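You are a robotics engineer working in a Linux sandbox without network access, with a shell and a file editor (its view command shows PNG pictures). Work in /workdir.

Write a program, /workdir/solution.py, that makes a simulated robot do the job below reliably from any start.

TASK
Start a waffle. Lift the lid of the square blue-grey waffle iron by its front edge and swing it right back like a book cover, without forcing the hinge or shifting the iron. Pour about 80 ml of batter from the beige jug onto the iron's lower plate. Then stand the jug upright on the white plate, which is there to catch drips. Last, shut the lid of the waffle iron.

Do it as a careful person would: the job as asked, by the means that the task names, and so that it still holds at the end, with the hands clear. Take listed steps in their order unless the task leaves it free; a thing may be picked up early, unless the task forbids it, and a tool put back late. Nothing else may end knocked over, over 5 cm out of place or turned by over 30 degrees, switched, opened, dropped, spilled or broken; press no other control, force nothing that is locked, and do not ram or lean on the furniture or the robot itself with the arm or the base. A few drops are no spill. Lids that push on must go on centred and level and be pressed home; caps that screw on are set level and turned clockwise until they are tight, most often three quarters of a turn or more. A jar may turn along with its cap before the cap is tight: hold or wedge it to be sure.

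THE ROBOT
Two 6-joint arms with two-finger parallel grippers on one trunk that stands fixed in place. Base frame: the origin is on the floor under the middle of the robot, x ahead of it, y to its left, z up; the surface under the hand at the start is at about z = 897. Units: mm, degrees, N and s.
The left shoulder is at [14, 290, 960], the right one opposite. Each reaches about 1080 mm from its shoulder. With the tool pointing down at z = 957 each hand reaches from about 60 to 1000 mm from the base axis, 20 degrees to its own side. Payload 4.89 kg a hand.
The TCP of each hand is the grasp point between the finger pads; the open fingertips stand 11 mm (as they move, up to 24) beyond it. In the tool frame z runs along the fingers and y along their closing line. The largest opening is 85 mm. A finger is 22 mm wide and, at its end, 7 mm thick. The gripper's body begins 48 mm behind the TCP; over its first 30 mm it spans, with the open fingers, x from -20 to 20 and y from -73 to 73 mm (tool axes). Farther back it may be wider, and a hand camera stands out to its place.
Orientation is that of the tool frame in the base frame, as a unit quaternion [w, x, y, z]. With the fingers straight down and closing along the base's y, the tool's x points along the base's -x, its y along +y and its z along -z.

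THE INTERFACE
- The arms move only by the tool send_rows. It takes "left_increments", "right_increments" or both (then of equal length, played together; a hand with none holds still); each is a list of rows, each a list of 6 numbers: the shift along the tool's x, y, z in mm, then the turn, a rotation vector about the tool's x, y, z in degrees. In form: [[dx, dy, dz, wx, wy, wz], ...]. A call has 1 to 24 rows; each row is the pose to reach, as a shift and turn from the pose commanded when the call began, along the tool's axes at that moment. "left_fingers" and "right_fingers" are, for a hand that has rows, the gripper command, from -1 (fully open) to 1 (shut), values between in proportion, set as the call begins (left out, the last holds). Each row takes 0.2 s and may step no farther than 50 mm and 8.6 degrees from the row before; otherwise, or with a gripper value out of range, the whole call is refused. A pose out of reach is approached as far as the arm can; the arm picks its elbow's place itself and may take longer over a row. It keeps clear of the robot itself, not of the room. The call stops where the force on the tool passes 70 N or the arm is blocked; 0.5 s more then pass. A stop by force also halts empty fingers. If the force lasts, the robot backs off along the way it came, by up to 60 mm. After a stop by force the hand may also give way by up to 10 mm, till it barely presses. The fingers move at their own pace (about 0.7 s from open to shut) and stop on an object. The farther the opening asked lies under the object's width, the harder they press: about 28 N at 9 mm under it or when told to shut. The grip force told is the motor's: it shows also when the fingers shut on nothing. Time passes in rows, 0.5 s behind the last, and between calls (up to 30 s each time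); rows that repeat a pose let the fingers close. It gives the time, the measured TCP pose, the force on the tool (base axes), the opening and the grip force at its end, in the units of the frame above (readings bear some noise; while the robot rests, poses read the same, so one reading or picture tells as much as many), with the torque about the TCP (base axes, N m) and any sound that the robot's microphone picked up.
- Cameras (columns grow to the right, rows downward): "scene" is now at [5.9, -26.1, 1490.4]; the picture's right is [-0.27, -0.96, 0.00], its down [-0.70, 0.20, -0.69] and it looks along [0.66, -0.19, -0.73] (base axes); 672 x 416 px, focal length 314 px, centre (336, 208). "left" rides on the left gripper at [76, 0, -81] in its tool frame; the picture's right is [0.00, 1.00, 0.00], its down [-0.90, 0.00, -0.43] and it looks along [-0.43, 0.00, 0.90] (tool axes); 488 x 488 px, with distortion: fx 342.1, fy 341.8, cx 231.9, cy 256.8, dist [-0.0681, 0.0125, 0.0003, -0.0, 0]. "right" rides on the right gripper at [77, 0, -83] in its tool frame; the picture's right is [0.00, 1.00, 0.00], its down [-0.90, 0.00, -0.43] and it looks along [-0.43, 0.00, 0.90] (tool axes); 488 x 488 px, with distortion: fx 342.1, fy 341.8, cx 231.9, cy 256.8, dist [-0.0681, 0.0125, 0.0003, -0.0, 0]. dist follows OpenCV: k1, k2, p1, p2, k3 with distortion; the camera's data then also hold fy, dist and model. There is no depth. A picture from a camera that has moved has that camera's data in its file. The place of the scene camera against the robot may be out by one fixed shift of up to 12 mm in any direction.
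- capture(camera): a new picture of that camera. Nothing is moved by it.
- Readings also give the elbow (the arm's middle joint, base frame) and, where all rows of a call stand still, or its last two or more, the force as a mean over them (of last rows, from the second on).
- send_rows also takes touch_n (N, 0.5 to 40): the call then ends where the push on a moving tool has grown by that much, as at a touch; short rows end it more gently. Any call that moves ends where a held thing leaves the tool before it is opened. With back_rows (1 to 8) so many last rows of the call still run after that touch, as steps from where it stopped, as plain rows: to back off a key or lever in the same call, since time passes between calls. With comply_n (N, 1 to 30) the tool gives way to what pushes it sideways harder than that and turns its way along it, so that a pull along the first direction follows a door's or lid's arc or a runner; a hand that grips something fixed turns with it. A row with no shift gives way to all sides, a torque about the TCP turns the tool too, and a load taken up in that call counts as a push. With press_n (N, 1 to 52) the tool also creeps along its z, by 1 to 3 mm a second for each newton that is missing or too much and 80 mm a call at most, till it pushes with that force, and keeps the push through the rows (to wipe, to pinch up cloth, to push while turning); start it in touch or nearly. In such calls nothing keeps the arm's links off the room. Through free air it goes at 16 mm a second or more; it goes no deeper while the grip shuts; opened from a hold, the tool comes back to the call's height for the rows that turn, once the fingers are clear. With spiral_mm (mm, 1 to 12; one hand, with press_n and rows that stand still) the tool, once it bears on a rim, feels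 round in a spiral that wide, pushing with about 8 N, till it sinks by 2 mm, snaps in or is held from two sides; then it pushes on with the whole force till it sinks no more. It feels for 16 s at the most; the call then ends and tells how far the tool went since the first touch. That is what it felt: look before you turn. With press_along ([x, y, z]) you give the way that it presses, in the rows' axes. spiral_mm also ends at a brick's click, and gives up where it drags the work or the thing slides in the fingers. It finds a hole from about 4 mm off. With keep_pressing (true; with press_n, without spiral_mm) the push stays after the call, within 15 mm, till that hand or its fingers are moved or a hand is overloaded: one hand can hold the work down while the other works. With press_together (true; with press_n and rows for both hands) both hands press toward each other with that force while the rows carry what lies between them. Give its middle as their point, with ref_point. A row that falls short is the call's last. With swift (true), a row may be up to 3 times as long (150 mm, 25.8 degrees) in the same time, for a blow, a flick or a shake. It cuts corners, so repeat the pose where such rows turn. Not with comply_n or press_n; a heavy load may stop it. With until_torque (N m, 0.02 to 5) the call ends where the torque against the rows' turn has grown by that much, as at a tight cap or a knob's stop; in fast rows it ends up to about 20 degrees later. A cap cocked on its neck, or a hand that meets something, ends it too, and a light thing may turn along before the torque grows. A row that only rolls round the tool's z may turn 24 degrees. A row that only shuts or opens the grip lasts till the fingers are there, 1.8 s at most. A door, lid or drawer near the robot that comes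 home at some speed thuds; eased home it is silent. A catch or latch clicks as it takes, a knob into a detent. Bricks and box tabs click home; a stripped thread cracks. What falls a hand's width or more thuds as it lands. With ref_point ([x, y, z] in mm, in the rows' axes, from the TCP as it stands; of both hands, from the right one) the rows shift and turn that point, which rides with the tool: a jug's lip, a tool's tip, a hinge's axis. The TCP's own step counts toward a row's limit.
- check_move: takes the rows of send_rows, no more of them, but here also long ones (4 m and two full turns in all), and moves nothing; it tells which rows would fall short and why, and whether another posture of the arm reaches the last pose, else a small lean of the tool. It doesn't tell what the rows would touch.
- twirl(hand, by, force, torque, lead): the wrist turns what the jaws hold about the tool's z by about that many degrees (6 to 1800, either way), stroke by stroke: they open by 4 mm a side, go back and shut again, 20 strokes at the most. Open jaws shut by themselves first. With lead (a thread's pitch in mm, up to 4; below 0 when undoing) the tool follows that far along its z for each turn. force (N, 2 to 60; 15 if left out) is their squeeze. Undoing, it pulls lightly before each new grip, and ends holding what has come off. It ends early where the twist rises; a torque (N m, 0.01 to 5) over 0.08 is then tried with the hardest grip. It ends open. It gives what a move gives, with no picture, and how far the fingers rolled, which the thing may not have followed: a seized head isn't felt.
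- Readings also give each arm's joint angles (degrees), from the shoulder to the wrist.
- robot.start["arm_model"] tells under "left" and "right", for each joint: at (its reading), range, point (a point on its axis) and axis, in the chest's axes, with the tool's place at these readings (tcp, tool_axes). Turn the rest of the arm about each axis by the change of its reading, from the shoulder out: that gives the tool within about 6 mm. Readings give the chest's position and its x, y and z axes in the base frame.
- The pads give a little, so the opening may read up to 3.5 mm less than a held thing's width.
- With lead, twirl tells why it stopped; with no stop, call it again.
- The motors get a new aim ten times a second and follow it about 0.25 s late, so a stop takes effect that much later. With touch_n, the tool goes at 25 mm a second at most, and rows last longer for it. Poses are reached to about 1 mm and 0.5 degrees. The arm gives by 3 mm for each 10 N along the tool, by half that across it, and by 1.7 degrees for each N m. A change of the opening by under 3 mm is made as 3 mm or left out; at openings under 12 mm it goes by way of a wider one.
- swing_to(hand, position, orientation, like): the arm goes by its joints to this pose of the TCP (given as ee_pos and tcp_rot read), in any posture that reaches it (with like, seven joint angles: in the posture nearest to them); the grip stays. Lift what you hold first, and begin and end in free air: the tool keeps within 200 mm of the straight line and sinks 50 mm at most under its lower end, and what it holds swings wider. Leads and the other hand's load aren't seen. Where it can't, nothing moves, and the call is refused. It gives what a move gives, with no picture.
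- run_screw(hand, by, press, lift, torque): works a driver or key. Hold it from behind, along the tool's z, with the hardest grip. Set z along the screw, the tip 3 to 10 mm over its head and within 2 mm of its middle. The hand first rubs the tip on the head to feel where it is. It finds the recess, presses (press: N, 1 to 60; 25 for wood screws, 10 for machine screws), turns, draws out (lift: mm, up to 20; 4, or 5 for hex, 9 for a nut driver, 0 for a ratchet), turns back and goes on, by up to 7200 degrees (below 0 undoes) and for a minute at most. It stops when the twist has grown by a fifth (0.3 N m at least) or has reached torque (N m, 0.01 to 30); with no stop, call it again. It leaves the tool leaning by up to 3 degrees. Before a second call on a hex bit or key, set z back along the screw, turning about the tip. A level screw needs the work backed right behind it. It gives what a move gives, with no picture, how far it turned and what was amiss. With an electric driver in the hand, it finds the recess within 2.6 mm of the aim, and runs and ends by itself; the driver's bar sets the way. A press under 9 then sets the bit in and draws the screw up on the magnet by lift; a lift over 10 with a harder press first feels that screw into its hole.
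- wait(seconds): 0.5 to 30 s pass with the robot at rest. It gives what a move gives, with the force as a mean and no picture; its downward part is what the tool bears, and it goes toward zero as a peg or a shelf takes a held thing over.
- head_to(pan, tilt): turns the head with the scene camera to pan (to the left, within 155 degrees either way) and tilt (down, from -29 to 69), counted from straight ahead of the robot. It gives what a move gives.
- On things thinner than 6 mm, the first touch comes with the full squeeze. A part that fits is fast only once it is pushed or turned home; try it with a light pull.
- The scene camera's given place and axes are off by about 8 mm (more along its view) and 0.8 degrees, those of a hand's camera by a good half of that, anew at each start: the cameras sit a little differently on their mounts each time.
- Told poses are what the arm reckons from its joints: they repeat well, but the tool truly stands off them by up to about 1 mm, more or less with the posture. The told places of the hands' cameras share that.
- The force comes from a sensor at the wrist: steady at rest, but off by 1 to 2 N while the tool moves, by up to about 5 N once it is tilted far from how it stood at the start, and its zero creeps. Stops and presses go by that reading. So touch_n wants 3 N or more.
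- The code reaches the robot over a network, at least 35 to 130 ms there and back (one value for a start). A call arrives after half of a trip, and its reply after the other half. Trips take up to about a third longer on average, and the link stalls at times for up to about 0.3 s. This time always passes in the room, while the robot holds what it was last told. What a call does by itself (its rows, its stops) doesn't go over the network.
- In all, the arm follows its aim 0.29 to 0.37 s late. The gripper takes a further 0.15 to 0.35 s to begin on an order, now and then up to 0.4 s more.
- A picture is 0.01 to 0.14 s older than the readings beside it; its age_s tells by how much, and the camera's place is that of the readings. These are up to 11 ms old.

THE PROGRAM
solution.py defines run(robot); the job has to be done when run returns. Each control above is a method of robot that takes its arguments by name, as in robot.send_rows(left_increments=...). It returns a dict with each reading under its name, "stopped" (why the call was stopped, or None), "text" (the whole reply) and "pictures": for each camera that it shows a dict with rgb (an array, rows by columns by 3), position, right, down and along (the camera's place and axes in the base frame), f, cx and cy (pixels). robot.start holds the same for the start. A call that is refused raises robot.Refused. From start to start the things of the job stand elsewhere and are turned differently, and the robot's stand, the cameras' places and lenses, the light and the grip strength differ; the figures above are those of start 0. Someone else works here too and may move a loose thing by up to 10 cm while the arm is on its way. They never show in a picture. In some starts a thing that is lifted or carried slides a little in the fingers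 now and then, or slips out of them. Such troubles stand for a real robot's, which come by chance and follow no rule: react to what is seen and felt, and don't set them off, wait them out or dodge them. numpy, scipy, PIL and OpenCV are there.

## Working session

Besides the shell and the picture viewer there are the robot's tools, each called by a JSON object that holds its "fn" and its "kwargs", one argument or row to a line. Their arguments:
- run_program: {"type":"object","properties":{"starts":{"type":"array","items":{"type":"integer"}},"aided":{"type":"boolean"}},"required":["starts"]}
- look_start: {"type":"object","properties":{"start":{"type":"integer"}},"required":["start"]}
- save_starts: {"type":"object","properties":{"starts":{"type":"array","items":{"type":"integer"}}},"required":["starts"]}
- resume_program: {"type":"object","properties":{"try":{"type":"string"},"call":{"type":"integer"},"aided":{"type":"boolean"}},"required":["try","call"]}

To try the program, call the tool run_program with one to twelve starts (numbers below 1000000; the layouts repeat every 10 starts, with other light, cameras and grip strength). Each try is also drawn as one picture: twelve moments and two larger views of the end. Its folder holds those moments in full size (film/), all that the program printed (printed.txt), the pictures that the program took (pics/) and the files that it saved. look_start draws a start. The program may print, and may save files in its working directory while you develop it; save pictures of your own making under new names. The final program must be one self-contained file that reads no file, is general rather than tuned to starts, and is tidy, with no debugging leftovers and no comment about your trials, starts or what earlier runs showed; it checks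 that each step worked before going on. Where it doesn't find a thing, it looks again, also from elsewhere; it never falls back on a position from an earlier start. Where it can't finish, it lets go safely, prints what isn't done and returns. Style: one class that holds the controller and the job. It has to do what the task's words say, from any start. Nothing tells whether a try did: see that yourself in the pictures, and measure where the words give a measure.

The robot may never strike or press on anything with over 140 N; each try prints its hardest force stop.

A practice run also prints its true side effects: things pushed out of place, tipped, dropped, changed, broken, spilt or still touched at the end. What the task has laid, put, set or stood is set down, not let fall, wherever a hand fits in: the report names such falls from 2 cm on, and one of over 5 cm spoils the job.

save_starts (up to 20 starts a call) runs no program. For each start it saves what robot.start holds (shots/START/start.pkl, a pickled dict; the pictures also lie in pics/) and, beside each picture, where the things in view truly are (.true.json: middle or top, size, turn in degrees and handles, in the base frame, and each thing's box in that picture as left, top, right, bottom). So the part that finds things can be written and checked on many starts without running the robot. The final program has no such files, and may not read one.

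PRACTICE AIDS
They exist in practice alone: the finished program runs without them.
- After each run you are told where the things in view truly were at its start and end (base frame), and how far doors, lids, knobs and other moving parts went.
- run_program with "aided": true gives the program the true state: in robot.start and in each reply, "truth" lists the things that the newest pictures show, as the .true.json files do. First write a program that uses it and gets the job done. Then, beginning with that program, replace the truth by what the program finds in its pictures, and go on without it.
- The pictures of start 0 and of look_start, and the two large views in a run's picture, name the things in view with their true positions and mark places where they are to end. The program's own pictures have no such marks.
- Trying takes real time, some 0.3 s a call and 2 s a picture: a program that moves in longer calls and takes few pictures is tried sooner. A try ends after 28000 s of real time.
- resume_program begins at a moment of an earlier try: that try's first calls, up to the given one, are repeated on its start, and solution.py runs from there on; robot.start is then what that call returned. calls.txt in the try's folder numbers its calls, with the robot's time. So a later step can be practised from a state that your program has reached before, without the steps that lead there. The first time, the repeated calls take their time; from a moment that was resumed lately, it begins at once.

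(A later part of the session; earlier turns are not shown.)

View /workdir/dev/v.png

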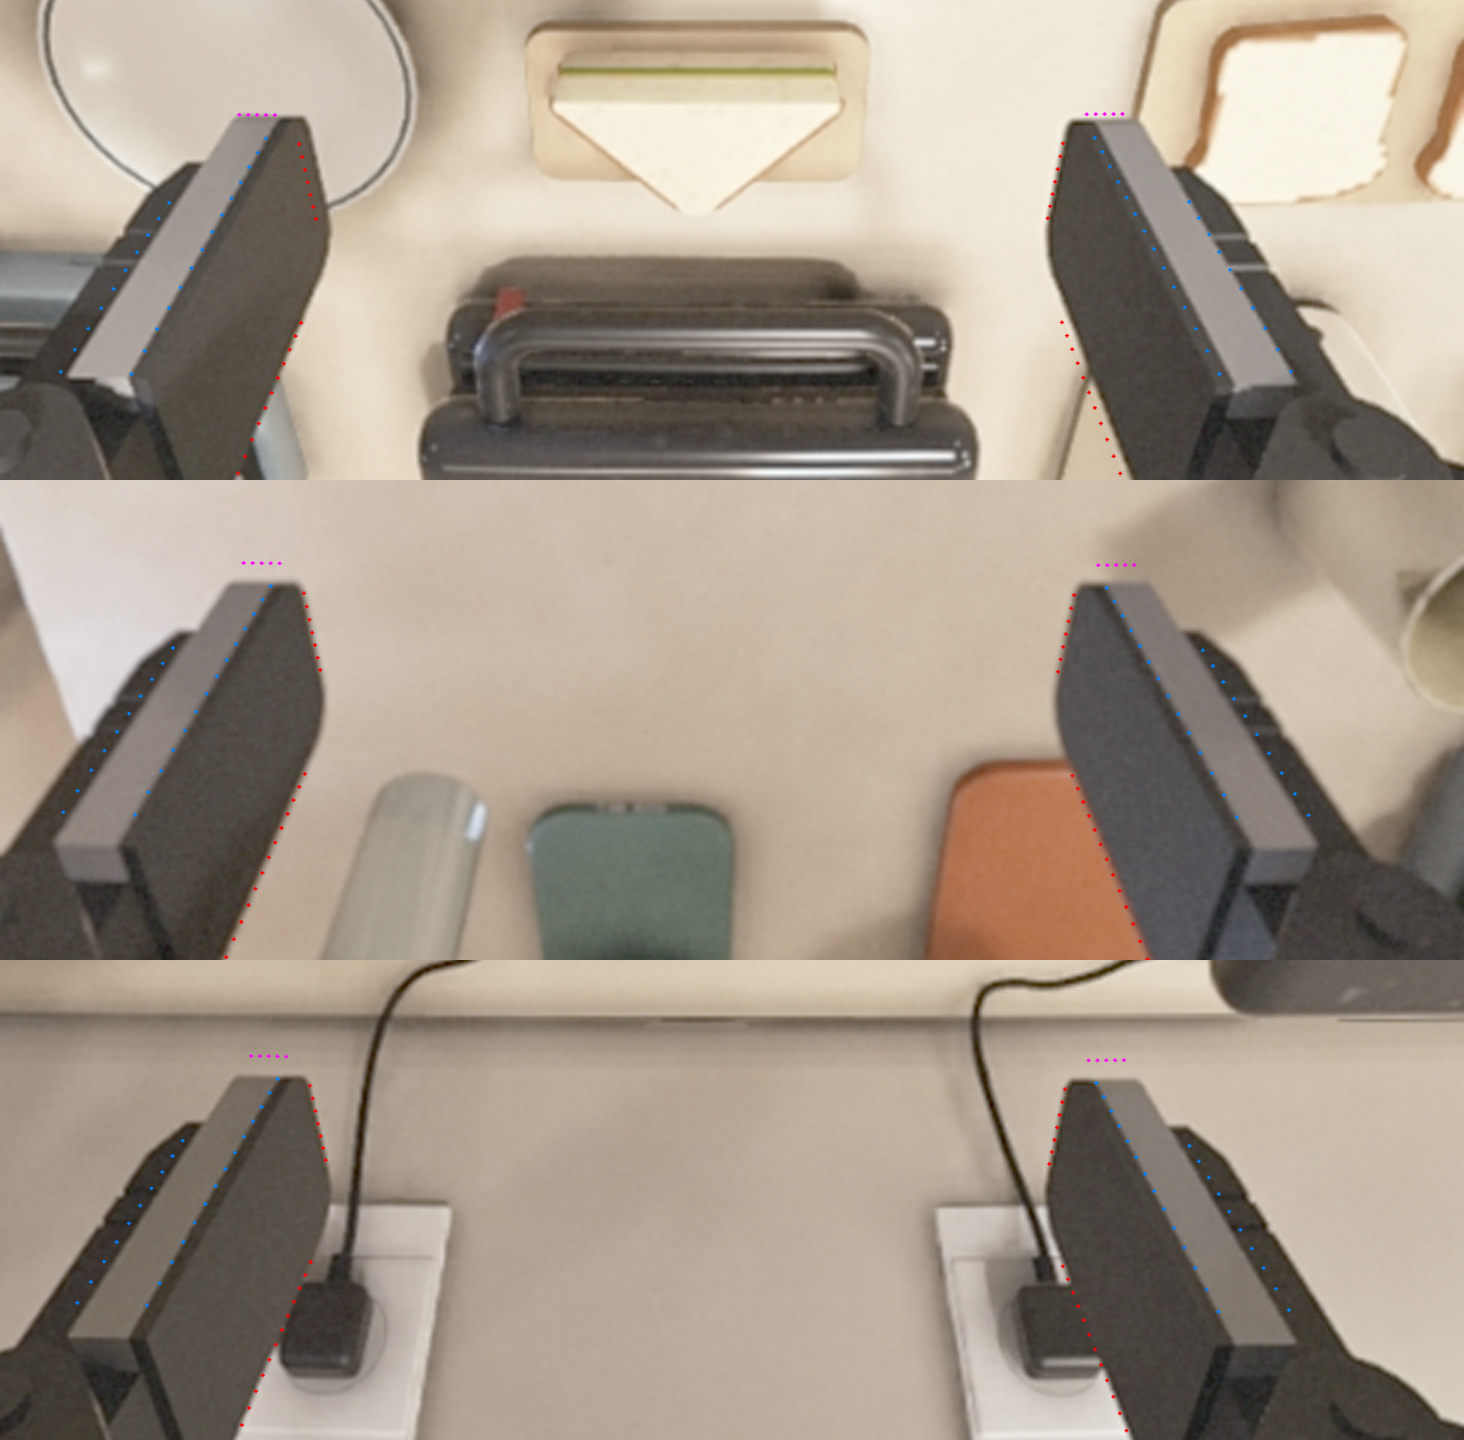

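```bash
cd /workdir; ls; ls dev dev/vis; cat dev/build.sh; cat dev/p1_head.py
```

```text
__pycache__
dev
pics
runs
shots
solution.py
start0
dev:
base.py
build.sh
dbg.py
e1.py
e2.py
e3.py
e4.py
e5.py
e6.py
fake.py
g1.py
g2.py
g3.py
g4.py
g5.py
k0.py
k1.py
k2.py
k3.py
m0.png
m12.png
m18.png
m6.png
mont.py
p1_head.py
p2_motion.py
p3_truth.py
p4_job.py
pk.py
summ.py
t_hook.py
t_lid.py
t_lift.py
v.png
v1.png
vis

dev/vis:
a1.py
eng.py
#!/bin/bash
cd /workdir; cat dev/p1_head.py dev/p2_motion.py dev/$1 dev/p4_job.py > solution.py; python3 -m py_compile solution.py
"""Start a waffle: open the iron, pour 80 ml of batter, stand the jug on the plate, shut the iron.

Poses are 4x4 matrices in the base frame (mm, degrees). The frames of the things lie on the counter:
the iron's under the middle of its pan with x towards the hinge, the jug's under its axis with x
towards the spout, the plate's under its middle.
"""
from itertools import product

import cv2
import numpy as np
from scipy import ndimage
from scipy.spatial.transform import Rotation

HANDS = ("left", "right")
X, Y, Z = np.eye(3)
COUNTER_Z = 897.0
PORTION_ML = 80.0

# The right arm; the left one is its mirror image.
SHOULDER = np.array([60.0, -420.0, 960.0])
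UPPER_ARM, FOREARM, WRIST_SIDE, WRIST_LINK, TOOL_LENGTH = 425.0, 392.0, 134.0, 100.0, 242.0
TOOL_AT_ZERO = np.array([[-1.0, 0, 0], [0, 0, 1], [0, 1, 0]])
JOINT_RANGE = np.array([[-165, 165], [-90, 107], [14, 158], [-60, 235], [18, 162], [-168, 168]], float)
STEEP, LEVEL = 1, -1  # the wrist's two postures, named after the tool directions that they suit
MIRROR = np.diag([1.0, -1, 1, 1])
CAMERA_IN_TOOL = np.array([76.5, 0, -82.0])
SIGHT_IN_TOOL = np.array([-0.233, 0, 0.972])  # a line of sight that passes clear of the fingers

# The things, each in its own frame.
LID_BAR, LID_HINGE = np.array([-131.0, 0, 83]), np.array([104.0, 0, 70])
LID_OPEN = 100.0
PAN_TOP, PAN_HALF = 64.0, 96.0
JUG_HEIGHT, JUG_RADIUS = 120.0, 52.0
JUG_FLOOR, JUG_BORE = 4.0, (45.5, 49.5)  # inner radius at the floor and at the rim
JUG_BAR, JUG_BAR_LEAN = np.array([-86.5, 0, 68]), 2.5
JUG_SAG = 3.5  # degrees by which the jug droops in the soft pads
CARRY_HEIGHT = 84.0

# Space that the arms leave to the room and to the iron's neighbours: boxes in the iron's frame.
FAR = 3000.0
ROOM = {
    "counter": [((-345, -FAR, -FAR), (FAR, FAR, 0))],
    "wall": [((270, -FAR, 0), (FAR, FAR, FAR)), ((-50, -FAR, 600), (FAR, FAR, FAR))],
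    "neighbours": [((-65, -FAR, 0), (FAR, -270, FAR)), ((-105, -FAR, 0), (FAR, -240, 25)),
                   ((-170, 190, 0), (FAR, FAR, 130)), ((-170, 560, 0), (FAR, FAR, 260)),
                   ((-320, 275, 0), (FAR, FAR, 60))],
}


def unit(v):
    v = np.asarray(v, float)
    return v / np.linalg.norm(v, axis=-1, keepdims=True)


def turn(axis, degrees):
    """Rotation matrix, or a stack of them for several angles."""
    return Rotation.from_rotvec(np.radians(np.asarray(degrees, float))[..., None] * axis).as_matrix()


def pose(position=(0, 0, 0), rotation=np.eye(3)):
    position = np.asarray(position, float)
    T = np.zeros(np.broadcast_shapes(position.shape[:-1], rotation.shape[:-2]) + (4, 4))
    T[..., :3, :3], T[..., :3, 3], T[..., 3, 3] = rotation, position, 1
    return T


def apply(T, points):
    return np.asarray(points, float) @ np.swapaxes(T[..., :3, :3], -1, -2) + T[..., None, :3, 3]


def swung(centre, axis, degrees):
    """The motion that turns about an axis through a given point."""
    return pose(centre, turn(axis, degrees)) @ pose(-np.asarray(centre, float))


def on_counter(x, y, yaw=0.0, height=0.0):
    return pose((x, y, COUNTER_Z + height), turn(Z, yaw))


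def heading(vector):
    return np.degrees(np.arctan2(vector[1], vector[0]))


def pointing(azimuth, pitch):
    """Tool orientation: fingers towards the azimuth, pitched down, closing level, camera underneath."""
    return turn(Z, azimuth) @ turn(Y, pitch + 90)


def gap(a, b):
    """Distance and angle between two poses."""
    angle = Rotation.from_matrix(a[:3, :3].T @ b[:3, :3]).magnitude()
    return np.linalg.norm(a[:3, 3] - b[:3, 3]), np.degrees(angle)


def straight(a, b, mm, degrees=4.0):
    """Poses from a to b along a straight line, in steps no longer than those given."""
    distance, angle = gap(a, b)
    s = np.linspace(0, 1, int(np.ceil(max(distance / mm, angle / degrees, 1))) + 1)[:, None]
    spin = Rotation.from_matrix(a[:3, :3].T @ b[:3, :3]).as_rotvec()
    return pose(a[:3, 3] + s * (b[:3, 3] - a[:3, 3]), a[:3, :3] @ Rotation.from_rotvec(s * spin).as_matrix())


def circle(radius, z, angles):
    a = np.radians(angles)
    return np.stack(np.broadcast_arrays(radius * np.cos(a), radius * np.sin(a), z), -1)


def run(robot):
    WaffleJob(robot).run()


class WaffleJob:
    """The controller and the job. A step that cannot be done raises RuntimeError."""

    def __init__(self, robot):
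        self.robot = robot
        self.state = robot.start
        self.aim = {hand: self.tool(hand) for hand in HANDS}
        self.room = self.iron = self.jug = self.plate = None
        self.lid_angle = 0.0
        self.holder = None  # the hand that has the jug
        self.grip = None  # that hand's pose in the jug's frame
        self.mount = {camera: np.zeros(6) for camera in HANDS + ("scene",)}
```

```bash
cd /workdir; cat dev/p2_motion.py
```

```text
    # ------------------------------------------------------------------ arm model

    def joints(self, hand, T, wrist_sign=None):
        """Joint angles for a stack of tool poses; NaN where the pose is out of reach.

        wrist_sign picks one of the wrist's two postures, by default the present one."""
        sign = wrist_sign or self.wrist_sign(hand)
        if hand == "left":
            T = MIRROR @ T @ MIRROR
        wrist = T[:, :3, 3] - TOOL_LENGTH * T[:, :3, 2] - SHOULDER
        radius = np.maximum(np.hypot(wrist[:, 0], wrist[:, 1]), WRIST_SIDE)
        q1 = np.arctan2(wrist[:, 1], wrist[:, 0]) - np.arcsin(WRIST_SIDE / radius)
        M = turn(Z, -np.degrees(q1)) @ T[:, :3, :3] @ TOOL_AT_ZERO.T
        q5 = sign * np.arccos(np.clip(M[:, 1, 1], -1, 1))
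        q6 = np.arctan2(-sign * M[:, 1, 0], sign * M[:, 1, 2])
        link = np.arctan2(-sign * M[:, 0, 1], -sign * M[:, 2, 1])
        out = np.sqrt(radius ** 2 - WRIST_SIDE ** 2) - WRIST_LINK * np.cos(link)
        up = wrist[:, 2] + WRIST_LINK * np.sin(link)
        cosine = (out ** 2 + up ** 2 - UPPER_ARM ** 2 - FOREARM ** 2) / (2 * UPPER_ARM * FOREARM)
        q3 = np.arccos(np.where(np.abs(cosine) <= 1, cosine, np.nan))
        q2 = np.arctan2(out, up) - np.arctan2(FOREARM * np.sin(q3), UPPER_ARM + FOREARM * np.cos(q3))
        return np.degrees(np.stack([q1, q2, q3, q2 + q3 - link, q5, q6], 1))

    @staticmethod
    def forward(hand, q):
        """Tool poses, and the centres and radii of spheres that cover the arm, for a stack of joint angles."""
        link_frame = turn(Y, q[:, 1] + q[:, 2] - q[:, 3])
        link = link_frame @ X
        elbow = turn(Y, q[:, 1]) @ (UPPER_ARM * Z)
        wrist = elbow + turn(Y, q[:, 1] + q[:, 2]) @ (FOREARM * Z)
        balls = [(s * elbow + 138 * Y, 58) for s in np.linspace(0, 1, 7)] + [(elbow + 70 * Y, 62), (elbow, 60)]
        balls += [(elbow + s * (wrist - elbow) + 7 * Y, 45) for s in np.linspace(0.15, 0.85, 6)]
        balls += [(wrist - 12 * Y, 47), (wrist + 60 * Y, 45)]
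        balls += [(wrist + WRIST_SIDE * Y + s * link, 47) for s in (-15, 45)]
        base = pose(SHOULDER, turn(Z, q[:, 0]))
        centres = apply(base, np.stack([centre for centre, _ in balls], 1))
        rotation = link_frame @ turn(X, -q[:, 4]) @ turn(Y, q[:, 5]) @ TOOL_AT_ZERO
        T = base @ pose(wrist + WRIST_SIDE * Y + WRIST_LINK * link, rotation) @ pose(TOOL_LENGTH * Z)
        if hand == "left":
            T, centres = MIRROR @ T @ MIRROR, centres * (1, -1, 1)
        return T, centres, np.array([radius for _, radius in balls], float)

    def wrist_sign(self, hand):
        return 1 if self.state[hand + "_joint angles"][5] > 0 else -1

    def bodies(self, hand, T, width, wrist_sign=None):
        """Spheres (centres, radii) for the arm, the gripper's body and the fingers along a path."""
        _, arm, arm_radii = self.forward(hand, self.joints(hand, T, wrist_sign))
        body = np.array([(0, 0, z, 45) for z in (-100, -145, -190, -230, -262)]
                        + [(80, 0, -92, 32), (45, 0, -110, 28), (0, 0, -70, 28)], float)
        fingers = np.array([(0, side * (width / 2 * share + y), z, radius) for side in (1, -1)
                            for share, y, z, radius in ((1, 4, 10, 13), (1, 9, -15, 15), (0.5, 32, -45, 22),
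                                                        (0.3, 35, -72, 22))])
        return {"arm": (arm, arm_radii), "hand": (apply(T, body[:, :3]), body[:, 3]),
                "fingers": (apply(T, fingers[:, :3]), fingers[:, 3])}

    @staticmethod
    def jug_spheres(jug):
        points = np.vstack([circle(r, z, np.arange(0, 360, 30)) for r, z in ((45, 4), (47, 60), (48, 116))]
                           + [[(62, 0, 116), (-89, 0, 40), (-89, 0, 100)]])
        return apply(jug, points), np.full(len(points), 5.0)

    # ------------------------------------------------------------------ clearance

    def solids(self):
        """What stands about: name -> list of (frame, low corner, high corner, corner radius)."""
        solids = {}
        if self.room is None:
            return {"counter": [(on_counter(0, 0), (300, -FAR, -FAR), (FAR, FAR, 150), 0),
                                (on_counter(0, 0), (620, -FAR, -FAR), (FAR, FAR, FAR), 0)]}
        for name, boxes in ROOM.items():
            solids[name] = [(self.room, low, high, 0) for low, high in boxes]
        lid = self.iron @ swung(LID_HINGE, Y, self.lid_angle)
        solids["iron"] = [(self.iron, (-128, -100, 0), (115, 100, 40), 0),
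                          (self.iron, (-PAN_HALF, -PAN_HALF, 0), (115, PAN_HALF, PAN_TOP), 0)]
        solids["lid"] = [(lid, (-96, -96, 64), (110, 96, 100), 0), (lid, (-139, -55, 75), (-96, 55, 91), 0)]
        if self.plate is not None:
            solids["plate"] = [(self.plate, (0, 0, 0), (0, 0, 21), 103)]
        if self.jug is not None and self.holder is None:
            solids["jug"] = [(self.jug, (0, 0, 0), (0, 0, JUG_HEIGHT), JUG_RADIUS),
                             (self.jug, (-89, 0, 24), (60, 0, 110), 6)]
        return solids

    @staticmethod
    def solid_distance(solid, centres, radii):
        frame, low, high, rounding = solid
        local = (centres - frame[:3, 3]) @ frame[:3, :3]
        beyond = np.maximum(np.maximum(low - local, local - high), 0)
        level = np.maximum(np.hypot(beyond[..., 0], beyond[..., 1]) - rounding, 0)
        return (np.hypot(level, beyond[..., 2]) - radii).min()

    @staticmethod
    def sphere_distance(a, b):
        return (np.linalg.norm(a[0][:, :, None] - b[0][:, None], axis=-1) - a[1][:, None] - b[1]).min()

    def clearance(self, hand, path, width=45.0, touching=(), grip=None, other=None, wrist_sign=None):
        """The least free space in mm along a path of tool poses; -inf if the arm cannot follow it.

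        touching names the solids that the fingers, or the jug held with grip, are meant to reach.
        other is the pose of the other hand, if not its present one."""
        path = np.reshape(path, (-1, 4, 4))
        q = self.joints(hand, path, wrist_sign)
        q[:, 4] = np.abs(q[:, 4])
        if not np.all((q > JOINT_RANGE[:, 0]) & (q < JOINT_RANGE[:, 1])) or np.any(np.abs(np.diff(q[:, 5])) > 170):
            return -np.inf
        parts = self.bodies(hand, path, width, wrist_sign)
        if grip is not None:
            parts["jug"] = self.jug_spheres(path @ np.linalg.inv(grip))
        far_hand = self.other(hand)
        far_pose = (self.aim[far_hand] if other is None else other)[None]
        far_parts = list(self.bodies(far_hand, far_pose, 85).values())
        if self.holder == far_hand:
            far_parts.append(self.jug_spheres(far_pose @ np.linalg.inv(self.grip)))
        own_arm = parts["arm"][0][:, :-4], parts["arm"][1][:-4]
        trunk = (np.eye(4), (-200, -110, 0), (110, 110, 1700), 0)
        free = []
        for part, spheres in parts.items():
            for name, solids in self.solids().items():
                if part == "jug" and name == "jug" or part in ("fingers", "jug") and name in touching:
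                    continue
                if part == "hand" and name in touching and name in ("jug", "lid"):
                    continue
                allowance = -15 if part == "arm" else 10 if part == "jug" else 0
                free += [self.solid_distance(solid, *spheres) + allowance for solid in solids]
            free += [self.sphere_distance(spheres, far) - 20 for far in far_parts]
            free.append(self.solid_distance(trunk, *spheres))
            if part != "arm":
                free.append(self.sphere_distance(spheres, own_arm) + 15)
        return min(free)

    # ------------------------------------------------------------------ motion

    @staticmethod
    def other(hand):
        return HANDS[hand == "left"]

    def tool(self, hand):
        w, x, y, z = self.state[hand + "_tcp_rot"]
        return pose(self.state[hand + "_ee_pos"], Rotation.from_quat([x, y, z, w]).as_matrix())

    def width(self, hand):
        return self.state[hand + "_grip_width"]

    def follow(self, hand, path, width=None, bound=False, **options):
        """Run through tool poses, one per row. Returns why the motion was stopped, or None.

        A hand that is bound to the lid goes on from its last aim rather than from its measured pose."""
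        for first in range(0, len(path), 24):
            part = np.asarray(path[first:first + 24])
            origin = self.aim[hand] if bound or first else self.tool(hand)
            steps = np.linalg.inv(origin) @ part
            rows = np.hstack([steps[:, :3, 3], np.degrees(Rotation.from_matrix(steps[:, :3, :3]).as_rotvec())])
            call = {hand + "_increments": rows.round(3).tolist()}
            if width is not None:
                call[hand + "_fingers"] = float(np.clip(1 - width / 42.5, -1, 1))
            self.state = self.robot.send_rows(**call, **options)
            if self.state["stopped"]:
                self.aim[hand] = self.tool(hand)
                return self.state["stopped"]
            self.aim[hand] = part[-1]
        return None

    def drive(self, hand, path, **options):
        """Follow a path on which nothing is to be met."""
        stop = self.follow(hand, path, **options)
        distance, angle = gap(self.tool(hand), path[-1])
        if stop or distance > 12 or angle > 4:
            raise RuntimeError(f"the {hand} arm did not get through: {stop or 'it fell short'}")

    def set_fingers(self, hand, width):
        self.follow(hand, [self.aim[hand]] * 3, width=width, bound=True)

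    def pause(self, seconds):
        self.state = self.robot.wait(seconds=seconds)

    def joint_route(self, hand, poses):
        """Tool poses along straight lines in joint space through the given poses."""
        corners = self.joints(hand, np.array(poses))
        if np.isnan(corners).any():
            return None
        q = np.vstack([np.linspace(a, b, int(np.abs(b - a).max()) + 2) for a, b in zip(corners, corners[1:])])
        T = self.forward(hand, q)[0]
        shift = np.linalg.norm(np.diff(T[:, :3, 3], axis=0), axis=1)
        spin = Rotation.from_matrix(np.swapaxes(T[:-1, :3, :3], 1, 2) @ T[1:, :3, :3]).magnitude()
        rows = np.r_[0, np.cumsum(np.maximum(shift / 36, np.degrees(spin) / 7))]
        marks = np.linspace(0, rows[-1], int(np.ceil(rows[-1])) + 1)
        return self.forward(hand, np.stack([np.interp(marks, rows, column) for column in q.T], 1))[0]

    def travel(self, hand, goal, width=None):
        """Take an empty hand through free air, by a detour if that leaves more room."""
        start = self.tool(hand)
        if max(gap(start, goal)) < 1:
            return self.set_fingers(hand, width) if width is not None else None
        span = max(self.width(hand), width or 0)
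        enough = min(35, self.clearance(hand, start, span) - 3, self.clearance(hand, goal, span) - 3)
        offsets = [None, (0, 0, 70), (-40, 0, 150), (-110, 0, 60), (-60, 0, 240)]
        detours = sorted(product((False, True), range(5), range(5)), key=lambda d: 3 * d[0] + d[1] + d[2])
        best, most = None, -np.inf
        for by_park, leave, arrive in detours:
            poses = [start] + ([pose(offsets[leave]) @ start] if leave else [])
            poses += [self.park_pose(hand)] * by_park + ([pose(offsets[arrive]) @ goal] if arrive else []) + [goal]
            path = self.joint_route(hand, poses)
            free = -np.inf if path is None else self.clearance(hand, path[1:], span)
            if free > most:
                best, most = path, free
            if most >= max(enough, 3):
                break
        if most < min(enough, 0) or best is None:
            raise RuntimeError(f"no free way for the {hand} arm")
        self.drive(hand, list(best[1:]) + [goal], width=width)

    def park_pose(self, hand, wrist_sign=None):
        side = 1 if hand == "left" else -1
        if (wrist_sign or self.wrist_sign(hand)) == STEEP:
            return pose((320, side * 620, 1270), pointing(0, 90))
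        return pose((545, side * 540, 1300), pointing(side * 5, 0) @ turn(Z, 180))

    def set_wrist(self, hand, wrist_sign):
        """Change the wrist's posture, in the free air of the parking place."""
        if self.wrist_sign(hand) == wrist_sign:
            return
        self.park(hand)
        goal = self.park_pose(hand, wrist_sign)
        like = np.insert(self.joints(hand, goal[None], wrist_sign)[0], 2, 0)
        x, y, z, w = Rotation.from_matrix(goal[:3, :3]).as_quat()
        self.state = self.robot.swing_to(hand=hand, position=goal[:3, 3].tolist(), orientation=[w, x, y, z],
                                         like=like.tolist())
        self.aim[hand] = self.tool(hand)
        if self.wrist_sign(hand) != wrist_sign:
            raise RuntimeError(f"the {hand} wrist did not turn over")

    def park(self, hand):
        self.travel(hand, self.park_pose(hand))

    def viewpoint(self, hands, target, distances, pitches, azimuths, other=None):
        """The best (clearance, hand, tool pose) from which a hand camera sees a point, preferring early options."""
        best = (-np.inf, -np.inf, None, None)
        for hand, distance, pitch, azimuth in product(hands, distances, pitches, azimuths):
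            rotation = pointing(azimuth, pitch)
            T = pose(target - rotation @ (CAMERA_IN_TOOL + distance * SIGHT_IN_TOOL), rotation)
            free = self.clearance(hand, T, 85, other=other)
            merit = (min(free, 30) - 0.02 * abs(azimuth - azimuths[0]) - 0.3 * abs(pitch - pitches[0])
                     - 0.1 * abs(distance - distances[0]))
            if merit > best[0]:
                best = (merit, free, hand, T)
        return best[1:]

    def go_and_look(self, hands, target, distances, pitches, azimuths):
        """Point a hand camera at a target. Returns the hand."""
        free, hand, T = self.viewpoint(hands, target, distances, pitches, azimuths)
        if free < 5:
            raise RuntimeError("no free place to look from")
        self.travel(hand, T, width=85)
        return hand
```

```bash
cd /workdir; cat dev/p3_truth.py; cat dev/p4_job.py
```

```text
    # ---- aided stand-ins for the vision
    def true(self, name):
        for t in self.state.get('truth') or []:
            if t['name'] == name: return t
    def true_pose(self, what):
        if what == 'iron':
            t = self.true('waffle iron'); return on_counter(t['centre'][0] + 5, t['centre'][1], t['yaw'] + 90)
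        if what == 'plate':
            t = self.true('side plate'); return on_counter(*t['centre'][:2])
        t = self.true('batter jug')
        R = turn(Z, t['yaw']) @ turn(Y, t['tilt'])
        return pose(np.array(t['centre']) - R @ [-21, 0, 60], R)
    def snap(self, cam, tag):
        import pickle
        r = self.robot.capture(camera=cam)
        self.count = getattr(self, 'count', 0) + 1
        self.state['truth'] = r.get('truth')
        pickle.dump({'pic': r['pictures'][cam], 'cam': cam, 'truth': r.get('truth'), 'tool': {h: self.tool(h) for h in HANDS}, 'width': {h: self.width(h) for h in HANDS},
                     'holder': self.holder, 'grip': self.grip, 'lid': self.lid_angle}, open(f'{self.count:02d}_{tag}.pkl', 'wb'))
    def note(self, *a):
        j, l, i, p = [self.true(n) for n in ('batter jug', 'waffle iron lid', 'waffle iron', 'side plate')]
        print(round(self.state['t']), *a, 'jug', j and (j['centre'], j['yaw'], j['tilt']), 'lid', l and l['now'], 'iron', i and (i['centre'][:2], i['yaw']), 'plate', p and p['centre'][:2])
    def survey(self):
        for hand in HANDS: self.park(hand); self.snap(hand, 'park')
        self.state = self.robot.head_to(pan=0, tilt=45)
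        self.snap('scene', 'survey')
        self.room = self.iron = self.true_pose('iron'); self.jug = self.true_pose('jug'); self.plate = self.true_pose('plate')
    def inspect(self, what):
        if what == 'iron':
            hand = self.go_and_look(HANDS, apply(self.iron, [(-45, 0, 90)])[0], (330,), (70, 60), (0, 20, -20))
        else:
            for h in HANDS: self.park(h)
            hand = self.go_and_look(HANDS, self.jug[:3, 3] + JUG_HEIGHT * Z, (230, 200), (103.5, 90), (0, 30, -30, 60, -60))
        self.snap(hand, what + 'top')
        setattr(self, what, self.true_pose(what))
    def find_again(self, what):
        self.note('again', what)
        for hand in HANDS: self.park(hand)
        self.snap('scene', 'again')
        setattr(self, what, self.true_pose(what))
        self.inspect(what)
    def confirm_iron(self, hand):
        self.snap(hand, 'ironpre'); self.note('ironpre', hand); self.lid_angle = self.true('waffle iron lid')['now']
        return gap(self.iron, self.true_pose('iron'))[0] < 5
    def check_lid(self, hand):
        self.snap(hand, 'ironpost'); self.lid_angle = self.true('waffle iron lid')['now']
    def confirm_jug(self, hand):
        self.snap(hand, 'jugpre'); self.note('jugpre', hand)
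        return gap(self.jug, self.true_pose('jug'))[0] < 5
    def read_level(self, watcher):
        self.pause(1.5)
        self.snap(watcher, 'level'); self.snap(self.holder, 'held'); self.note('level', np.round(self.state[self.holder + '_mean force'], 1))
        self.levels = getattr(self, 'levels', [260, 208, 180])
        return self.levels.pop(0)
    def confirm_plate(self):
        self.snap('scene', 'platescene')
        self.plate = self.true_pose('plate')
    def check_jug_on_plate(self):
        for h in HANDS: self.park(h)
        self.jug = self.true_pose('jug')
        self.snap('scene', 'placed')
        self.inspect('jug')
        for h in HANDS: self.park(h)
        hand = self.go_and_look(HANDS, apply(self.iron, [(0, 0, 60)])[0], (260, 300), (70, 60), (0, 20, -20))
        self.snap(hand, 'pan')

    def dbg_arc(self, hand, start, force, radial, offset):
        l = self.true('waffle iron lid')
        bar = np.array(l['pivot']) + turn(Y, l['now']) @ (LID_BAR - LID_HINGE)
        T = self.tool(hand)
        if start > 80 or start < 20: print('arc', round(start), 'lid', l['now'], 'rad', round(force @ radial, 1), np.round(force, 1), 'off', np.round(offset, 1), 'meas-aim', np.round(T[:3, 3] - self.aim[hand][:3, 3], 1), np.round(np.degrees(Rotation.from_matrix(T[:3,:3] @ self.aim[hand][:3,:3].T).as_rotvec()), 1),
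              'bar in tool', np.round(T[:3, :3].T @ (bar - T[:3, 3]), 1), 'pivot', l['pivot'], self.width(hand))
    # ------------------------------------------------------------------ the lid

    def lid_path(self, style, angles):
        """Tool poses that hold the lid's bar at these lid angles. The round bar turns between the pads."""
        shut_pitch, skew, camera_side, along = style
        angles = np.asarray(angles, float)
        pitch = np.interp(angles, (15, 75), (shut_pitch, 32))
        bar = swung(LID_HINGE, Y, angles) @ np.r_[LID_BAR + along * Y, 1]
        rotation = turn(Y, pitch) @ turn(Z, skew) @ pointing(0, 0) @ turn(Z, 90 * camera_side)
        return self.iron @ pose(bar[..., :3], rotation) @ pose(-3 * Z)

    def plan_lid(self):
        """The hand and the style of grip that swing the lid with most room to spare."""
        best = (-np.inf, -np.inf, None, None)
        for hand in HANDS:
            for style in product((35, 48, 60), (0, 25, -25), (1, -1), (0, 15, -15)):
                cost = 0.45 * (style[0] - 35) + 0.2 * abs(style[1]) + 0.2 * abs(style[3])
                if 30 - cost <= best[0]:
                    continue
                arc = self.lid_path(style, np.linspace(0, LID_OPEN, 11))
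                path = np.vstack([arc[:1] @ pose(-70 * Z), arc, arc[-1:] @ pose(-70 * Z)])
                free = self.clearance(hand, path, 40, ("lid", "iron"), other=self.park_pose(self.other(hand)))
                if min(free, 30) - cost > best[0]:
                    best = (min(free, 30) - cost, free, hand, style)
        if best[1] < 0:
            raise RuntimeError("the lid's handle cannot be reached")
        return best[2:]

    def take_lid(self):
        """Close a hand on the lid's bar. Returns the hand, the style of its grip and its force reading without load."""
        for _ in range(4):
            hand, style = self.plan_lid()
            self.park(self.other(hand))
            self.travel(hand, self.lid_path(style, self.lid_angle) @ pose(-70 * Z), width=42)
            if not self.confirm_iron(hand):
                self.find_again("iron")
                continue
            goal = self.lid_path(style, self.lid_angle)
            self.drive(hand, straight(self.tool(hand), goal @ pose(-45 * Z), 15)[1:])
            if not self.follow(hand, straight(self.tool(hand), goal, 5)[1:], touch_n=6):
                self.pause(0.5)
                zero = self.force(hand)
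                self.set_fingers(hand, 0)
                if 11 < self.width(hand) < 20:
                    return hand, style, zero
            self.back_off(hand, 42)
            self.find_again("iron")
        raise RuntimeError("the lid's handle could not be gripped")

    def back_off(self, hand, width, distance=70):
        """Open the fingers and draw them straight back."""
        self.set_fingers(hand, width)
        here = self.tool(hand)
        self.follow(hand, straight(here, here @ pose(-distance * Z), 10)[1:])

    def force(self, hand):
        return np.array(self.state.get(hand + "_mean force", self.state[hand + "_contact_force"]), float)

    def lead_lid(self, hand, style, end, zero):
        """Lead the gripped lid to an angle in short arcs, giving way to any pull towards or away from the hinge."""
        offset = np.zeros(3)
        marks = np.linspace(self.lid_angle, end, int(abs(end - self.lid_angle) / 6) + 2)
        for start, stop in zip(marks, marks[1:]):
            radial = self.iron[:3, :3] @ turn(Y, start) @ unit(LID_BAR - LID_HINGE)
            force = self.force(hand) - zero
            self.dbg_arc(hand, start, force, radial, offset)
            if np.linalg.norm(force) > 25 or self.width(hand) < 8:
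                return None
            change = np.clip(0.18 * (force @ radial), -2, 2) * radial + 0.1 * (force @ self.iron[:3, 1]) * self.iron[:3, 1]
            shares = np.array([0.2, 0.4, 0.6, 0.8, 1, 1, 1])
            path = pose(offset + shares[:, None] * change) @ self.lid_path(style, start + shares * (stop - start))
            offset += change
            if self.follow(hand, path, bound=True):
                return None
        return offset

    def swing_lid(self, opening):
        """Open or shut the lid, and see that it stays so."""
        for _ in range(3):
            hand, style, zero = self.take_lid()
            near, end = (94.0, 98.0) if opening else (5.0, -4.0)
            offset = self.lead_lid(hand, style, near, zero)
            if offset is not None:
                creep = np.linspace(near, end, 25)[1:]
                self.follow(hand, pose(offset) @ self.lid_path(style, creep), bound=True, touch_n=4)
            self.note('end', self.state['stopped'], np.round(self.force(hand) - zero, 1), [l for l in self.state['text'].split('\n') if 'sound' in l])
            self.back_off(hand, 34)
            self.lid_angle = end if opening else 0.0
            self.check_lid(hand)
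            if self.lid_angle > 95 if opening else self.lid_angle < 2:
                return
        raise RuntimeError(f"the lid stands at {self.lid_angle:.0f} degrees")

    # ------------------------------------------------------------------ the jug

    @staticmethod
    def loop_grip(side, slant, pitch):
        """Tool pose in the jug's frame with one finger through the handle, so that the pads bear the jug's moment."""
        rotation = turn(Y, -JUG_BAR_LEAN) @ pointing(side * (90 - slant), pitch)
        return pose(JUG_BAR, rotation) @ pose(-2 * Z)

    @staticmethod
    def upright(grip, position, azimuth):
        """Jug poses, upright at a position and turned so that the hand that holds it points towards an azimuth."""
        return pose(position, turn(Z, np.asarray(azimuth) - heading(grip[:3, 2])))

    def carry_path(self, grip, start, goal, rows=None):
        """Tool poses that carry the jug, upright and with a soft start and end, between two tool poses."""
        a, b = (T @ np.linalg.inv(grip) for T in (start, goal))
        azimuths = heading(start[:3, 2]), heading(goal[:3, 2])
        if rows is None:
            rows = int(max(gap(a, b)[0] / 13, abs(azimuths[1] - azimuths[0]) / 3.5, gap(start, goal)[0] / 16)) + 4
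        s = (1 - np.cos(np.linspace(0, np.pi, rows + 1)[1:])) / 2
        position = a[:3, 3] + s[:, None] * (b[:3, 3] - a[:3, 3])
        return self.upright(grip, position, azimuths[0] + s * (azimuths[1] - azimuths[0])) @ grip

    def pour_path(self, grip, azimuth, tilts):
        """Tool poses that tilt the jug with its lip just short of the pan's middle and its wall clear of the pan."""
        tilts = np.atleast_1d(np.asarray(tilts, float))
        facing = self.upright(grip, np.zeros(3), azimuth)[:3, :3]
        to_edge = PAN_HALF / np.abs(self.iron[:3, :2].T @ facing[:, 0]).max() - 12
        angle = np.radians(np.maximum(tilts, 1))
        height = CARRY_HEIGHT + np.minimum(JUG_HEIGHT * np.cos(angle), to_edge / np.tan(angle))
        lip = self.iron[:3, 3] - 18 * facing[:, 0] + height[:, None] * Z
        return pose(lip, facing @ turn(Y, tilts)) @ pose((-JUG_RADIUS, 0, -JUG_HEIGHT)) @ grip

    def plan_pour(self, hand, grip, start):
        """The best (merit, hand azimuth) for pouring, coming from a tool pose."""
        options = []
        for azimuth in range(-80, 81, 10):
            tilting = self.pour_path(grip, azimuth, np.linspace(0, 78, 7))
            path = np.vstack([self.carry_path(grip, start, tilting[0], 6), tilting])
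            free = self.clearance(hand, path, 12, ("iron",), grip, self.park_pose(self.other(hand)))
            options.append((min(free, 35) - 0.02 * abs(azimuth - heading(start[:3, 2])), azimuth))
        return max(options)

    def plan_placing(self, hand, grip, start):
        """The best (merit, tool pose) with the jug standing on the plate, coming from a tool pose."""
        options = []
        for azimuth in range(-90, 91, 15):
            T = self.upright(grip, self.plate[:3, 3] + 5 * Z, azimuth) @ grip
            over = pose((CARRY_HEIGHT - 5) * Z) @ T
            path = np.vstack([self.carry_path(grip, start, over, 5), [T], [T @ pose(-70 * Z)]])
            other = self.park_pose(self.other(hand))
            free = min(self.clearance(hand, path[:-1], 30, ("counter", "plate"), grip, other),
                       self.clearance(hand, path[-1], 30, ("jug",), None, other))
            handle = (T @ np.linalg.inv(grip) @ np.r_[JUG_BAR, 1])[:3]
            room_at_lid = np.linalg.norm(handle - apply(self.iron, [LID_BAR - 60 * X])[0])
            merit = min(free, 20) + 0.05 * min(room_at_lid, 150) - 0.02 * abs(azimuth - heading(start[:3, 2]))
            options.append((merit, free, T))
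        return max(options, key=lambda option: option[0])[1:]

    def plan_jug(self):
        """The hand and the grip with which the jug can be picked up, poured from and put on the plate."""
        best = (0.0, None, None)
        for slant, pitch, side, hand in product((15, 28, 0), (42, 34), (1, -1), HANDS):
            grip = self.loop_grip(side, slant, pitch)
            cost = 0.4 * abs(slant - 15) + 0.5 * (42 - pitch)
            T = self.jug @ grip
            before, lifted = T @ pose(-65 * Z), pose(CARRY_HEIGHT * Z) @ T
            other = self.park_pose(self.other(hand))
            free = min(self.clearance(hand, [pose(70 * Z) @ before, before, T, lifted], 32, ("jug",), None, other) + 10,
                       35)
            if free - cost > best[0]:
                free = min(free, self.plan_pour(hand, grip, lifted)[0])
            if free - cost > best[0]:
                free = min(free, self.plan_placing(hand, grip, lifted)[0] + 10)
            if free - cost > best[0]:
                best = (free - cost, hand, grip)
        if best[1] is None:
            raise RuntimeError("the jug's handle cannot be reached")
        return best[1:]

    def take_jug(self):
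        """Grip the jug through its handle and lift it."""
        for _ in range(5):
            hand, grip = self.plan_jug()
            self.park(self.other(hand))
            self.travel(hand, self.jug @ grip @ pose(-65 * Z), width=32)
            if not self.confirm_jug(hand):
                self.find_again("jug")
                continue
            goal = self.jug @ grip
            self.drive(hand, straight(self.tool(hand), goal @ pose(-48 * Z), 12)[1:])
            if not self.follow(hand, straight(self.tool(hand), goal, 4)[1:], touch_n=4):
                self.set_fingers(hand, 0)
                if 8 < self.width(hand) < 17:
                    self.holder, self.grip = hand, swung(JUG_BAR, Y, -JUG_SAG) @ grip
                    lifted = pose(CARRY_HEIGHT * Z) @ self.jug @ self.grip
                    self.carry(straight(goal, pose(15 * Z) @ self.jug @ self.grip, 3)[1:])
                    self.carry(self.carry_path(self.grip, self.aim[hand], lifted))
                    return
            self.back_off(hand, 32)
            self.find_again("jug")
        raise RuntimeError("the jug's handle could not be gripped")

    def carry(self, path):
        """Follow a path with the jug, and see that it is still held."""
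        self.drive(self.holder, path)
        if self.width(self.holder) < 6:
            raise RuntimeError("the jug has slipped from the fingers")

    def plan_gauging(self):
        """A tool pose for holding the jug in the open, and one from which the other hand looks straight into it."""
        hand, start = self.holder, self.aim[self.holder]
        watcher = self.other(hand)
        best = (0.0, None, None)
        for side, azimuth in product((0, -100, 100), (0, 30, -30, 60, -60)):
            cost = 0.03 * abs(side) + 0.02 * abs(azimuth - heading(start[:3, 2]))
            if 25 - cost <= best[0]:
                continue
            spot = apply(self.room, [(-235, side, CARRY_HEIGHT)])[0]
            T = self.upright(self.grip, spot, azimuth) @ self.grip
            free = min(25, self.clearance(hand, self.carry_path(self.grip, start, T, 5), 12, (), self.grip),
                       self.plan_pour(hand, self.grip, T)[0])
            if free - cost > best[0]:
                room, _, view = self.viewpoint([watcher], spot + JUG_HEIGHT * Z, (165,), (103.5,),
                                               (0, 30, -30, 60, -60, 90, -90, 120, -120, 150, -150), other=T)
                if min(free, room) - cost > best[0]:
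                    best = (min(free, room) - cost, T, view)
        if best[1] is None:
            raise RuntimeError("no place to look into the jug")
        return best[1:]

    def gauge(self, place, view):
        """Show the jug to the other hand's camera. Returns the ml in it and renews the knowledge of the grip."""
        hand, watcher = self.holder, self.other(self.holder)
        self.carry(self.carry_path(self.grip, self.aim[hand], place))
        self.travel(watcher, view, width=85)
        volume = self.read_level(watcher)
        self.park(watcher)
        return volume

    @staticmethod
    def volume_below(level):
        """The ml in the upright jug at a level above its foot."""
        low, high = np.interp((JUG_FLOOR, level), (JUG_FLOOR, JUG_HEIGHT), JUG_BORE)
        return np.pi * (level - JUG_FLOOR) * (low * low + low * high + high * high) / 3000

    @staticmethod
    def tilt_that_keeps(volume):
        """The tilt at which just this many ml stay behind the lip."""
        tilts = np.arange(88.0, 0, -0.5)
        z = np.linspace(JUG_FLOOR, JUG_HEIGHT, 200)
        radius = np.interp(z, (JUG_FLOOR, JUG_HEIGHT), JUG_BORE)
        shore = np.clip((JUG_BORE[1] - (JUG_HEIGHT - z) / np.tan(np.radians(tilts))[:, None]) / radius, -1, 1)
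        area = radius ** 2 * (np.arccos(shore) - shore * np.sqrt(1 - shore ** 2))
        return float(np.interp(volume, area.mean(1) * (JUG_HEIGHT - JUG_FLOOR) / 1000, tilts))

    def pour_once(self, onset, tilt):
        """Tilt the jug over the pan, slowly from where the batter reaches the lip, let it run, and right the jug."""
        hand = self.holder
        merit, azimuth = self.plan_pour(hand, self.grip, self.aim[hand])
        if merit < 0:
            raise RuntimeError("the pan cannot be reached with the jug")
        self.carry(self.carry_path(self.grip, self.aim[hand], self.pour_path(self.grip, azimuth, 0)[0]))
        ease = (1 - np.cos(np.linspace(0, np.pi, 25)[1:])) / 2
        dry = min(onset, tilt) - 6
        self.carry(self.pour_path(self.grip, azimuth, dry * ease))
        self.carry(self.pour_path(self.grip, azimuth, np.linspace(dry, tilt, 25)[1:]))
        self.pause(7)
        self.note("pouring", tilt)
        self.carry(self.pour_path(self.grip, azimuth, tilt - 20 * ease[1::2]))
        self.carry(self.pour_path(self.grip, azimuth, (tilt - 20) * (1 - ease)))

    def pour(self):
        """Pour the portion in a first, short helping and then the rest, gauging the jug in between."""
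        place, view = self.plan_gauging()
        full = left = self.gauge(place, view)
        excess, helping = 0.0, 0.65 * PORTION_ML
        for _ in range(5):
            tilt = self.tilt_that_keeps(left - helping) + excess
            self.pour_once(self.tilt_that_keeps(left), tilt)
            before, left = left, self.gauge(place, view)
            print(f"poured {full - left:.0f} ml of {full:.0f} ml")
            helping = PORTION_ML - (full - left)
            if helping < 7:
                return
            excess = tilt - self.tilt_that_keeps(left) if before - left > 5 else excess + 2
        raise RuntimeError(f"only {full - left:.0f} ml came out")

    def place_jug(self):
        """Stand the jug on the middle of the plate and let go."""
        hand = self.holder
        self.confirm_plate()
        free, T = self.plan_placing(hand, self.grip, self.aim[hand])
        if free < 0:
            raise RuntimeError("the plate cannot be reached with the jug")
        self.carry(self.carry_path(self.grip, self.aim[hand], pose((CARRY_HEIGHT - 5) * Z) @ T))
        self.carry(self.carry_path(self.grip, self.aim[hand], pose(14 * Z) @ T))
        self.set_down(pose(-10 * Z) @ T)
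        self.check_jug_on_plate()

    def set_down(self, lowest):
        """Lower the jug till its weight is taken, and draw the finger out of the handle."""
        hand = self.holder
        self.follow(hand, straight(self.tool(hand), lowest, 1.2)[1:], touch_n=4.5)
        self.note("landed")
        self.jug = self.tool(hand) @ np.linalg.inv(self.grip)
        self.holder = None
        self.back_off(hand, 30)

    # ------------------------------------------------------------------ the job

    def open_lid(self):
        self.inspect("iron")
        self.swing_lid(opening=True)

    def pour_batter(self):
        self.inspect("jug")
        self.take_jug()
        self.pour()

    def shut_lid(self):
        self.swing_lid(opening=False)

    def run(self):
        steps = [("find the iron, the jug and the plate", self.survey), ("open the lid", self.open_lid),
                 ("pour the batter", self.pour_batter), ("stand the jug on the plate", self.place_jug),
                 ("shut the lid", self.shut_lid)]
        for index, (name, step) in enumerate(steps):
            step()
            self.note(name)
        for hand in HANDS:
            self.park(hand)
```

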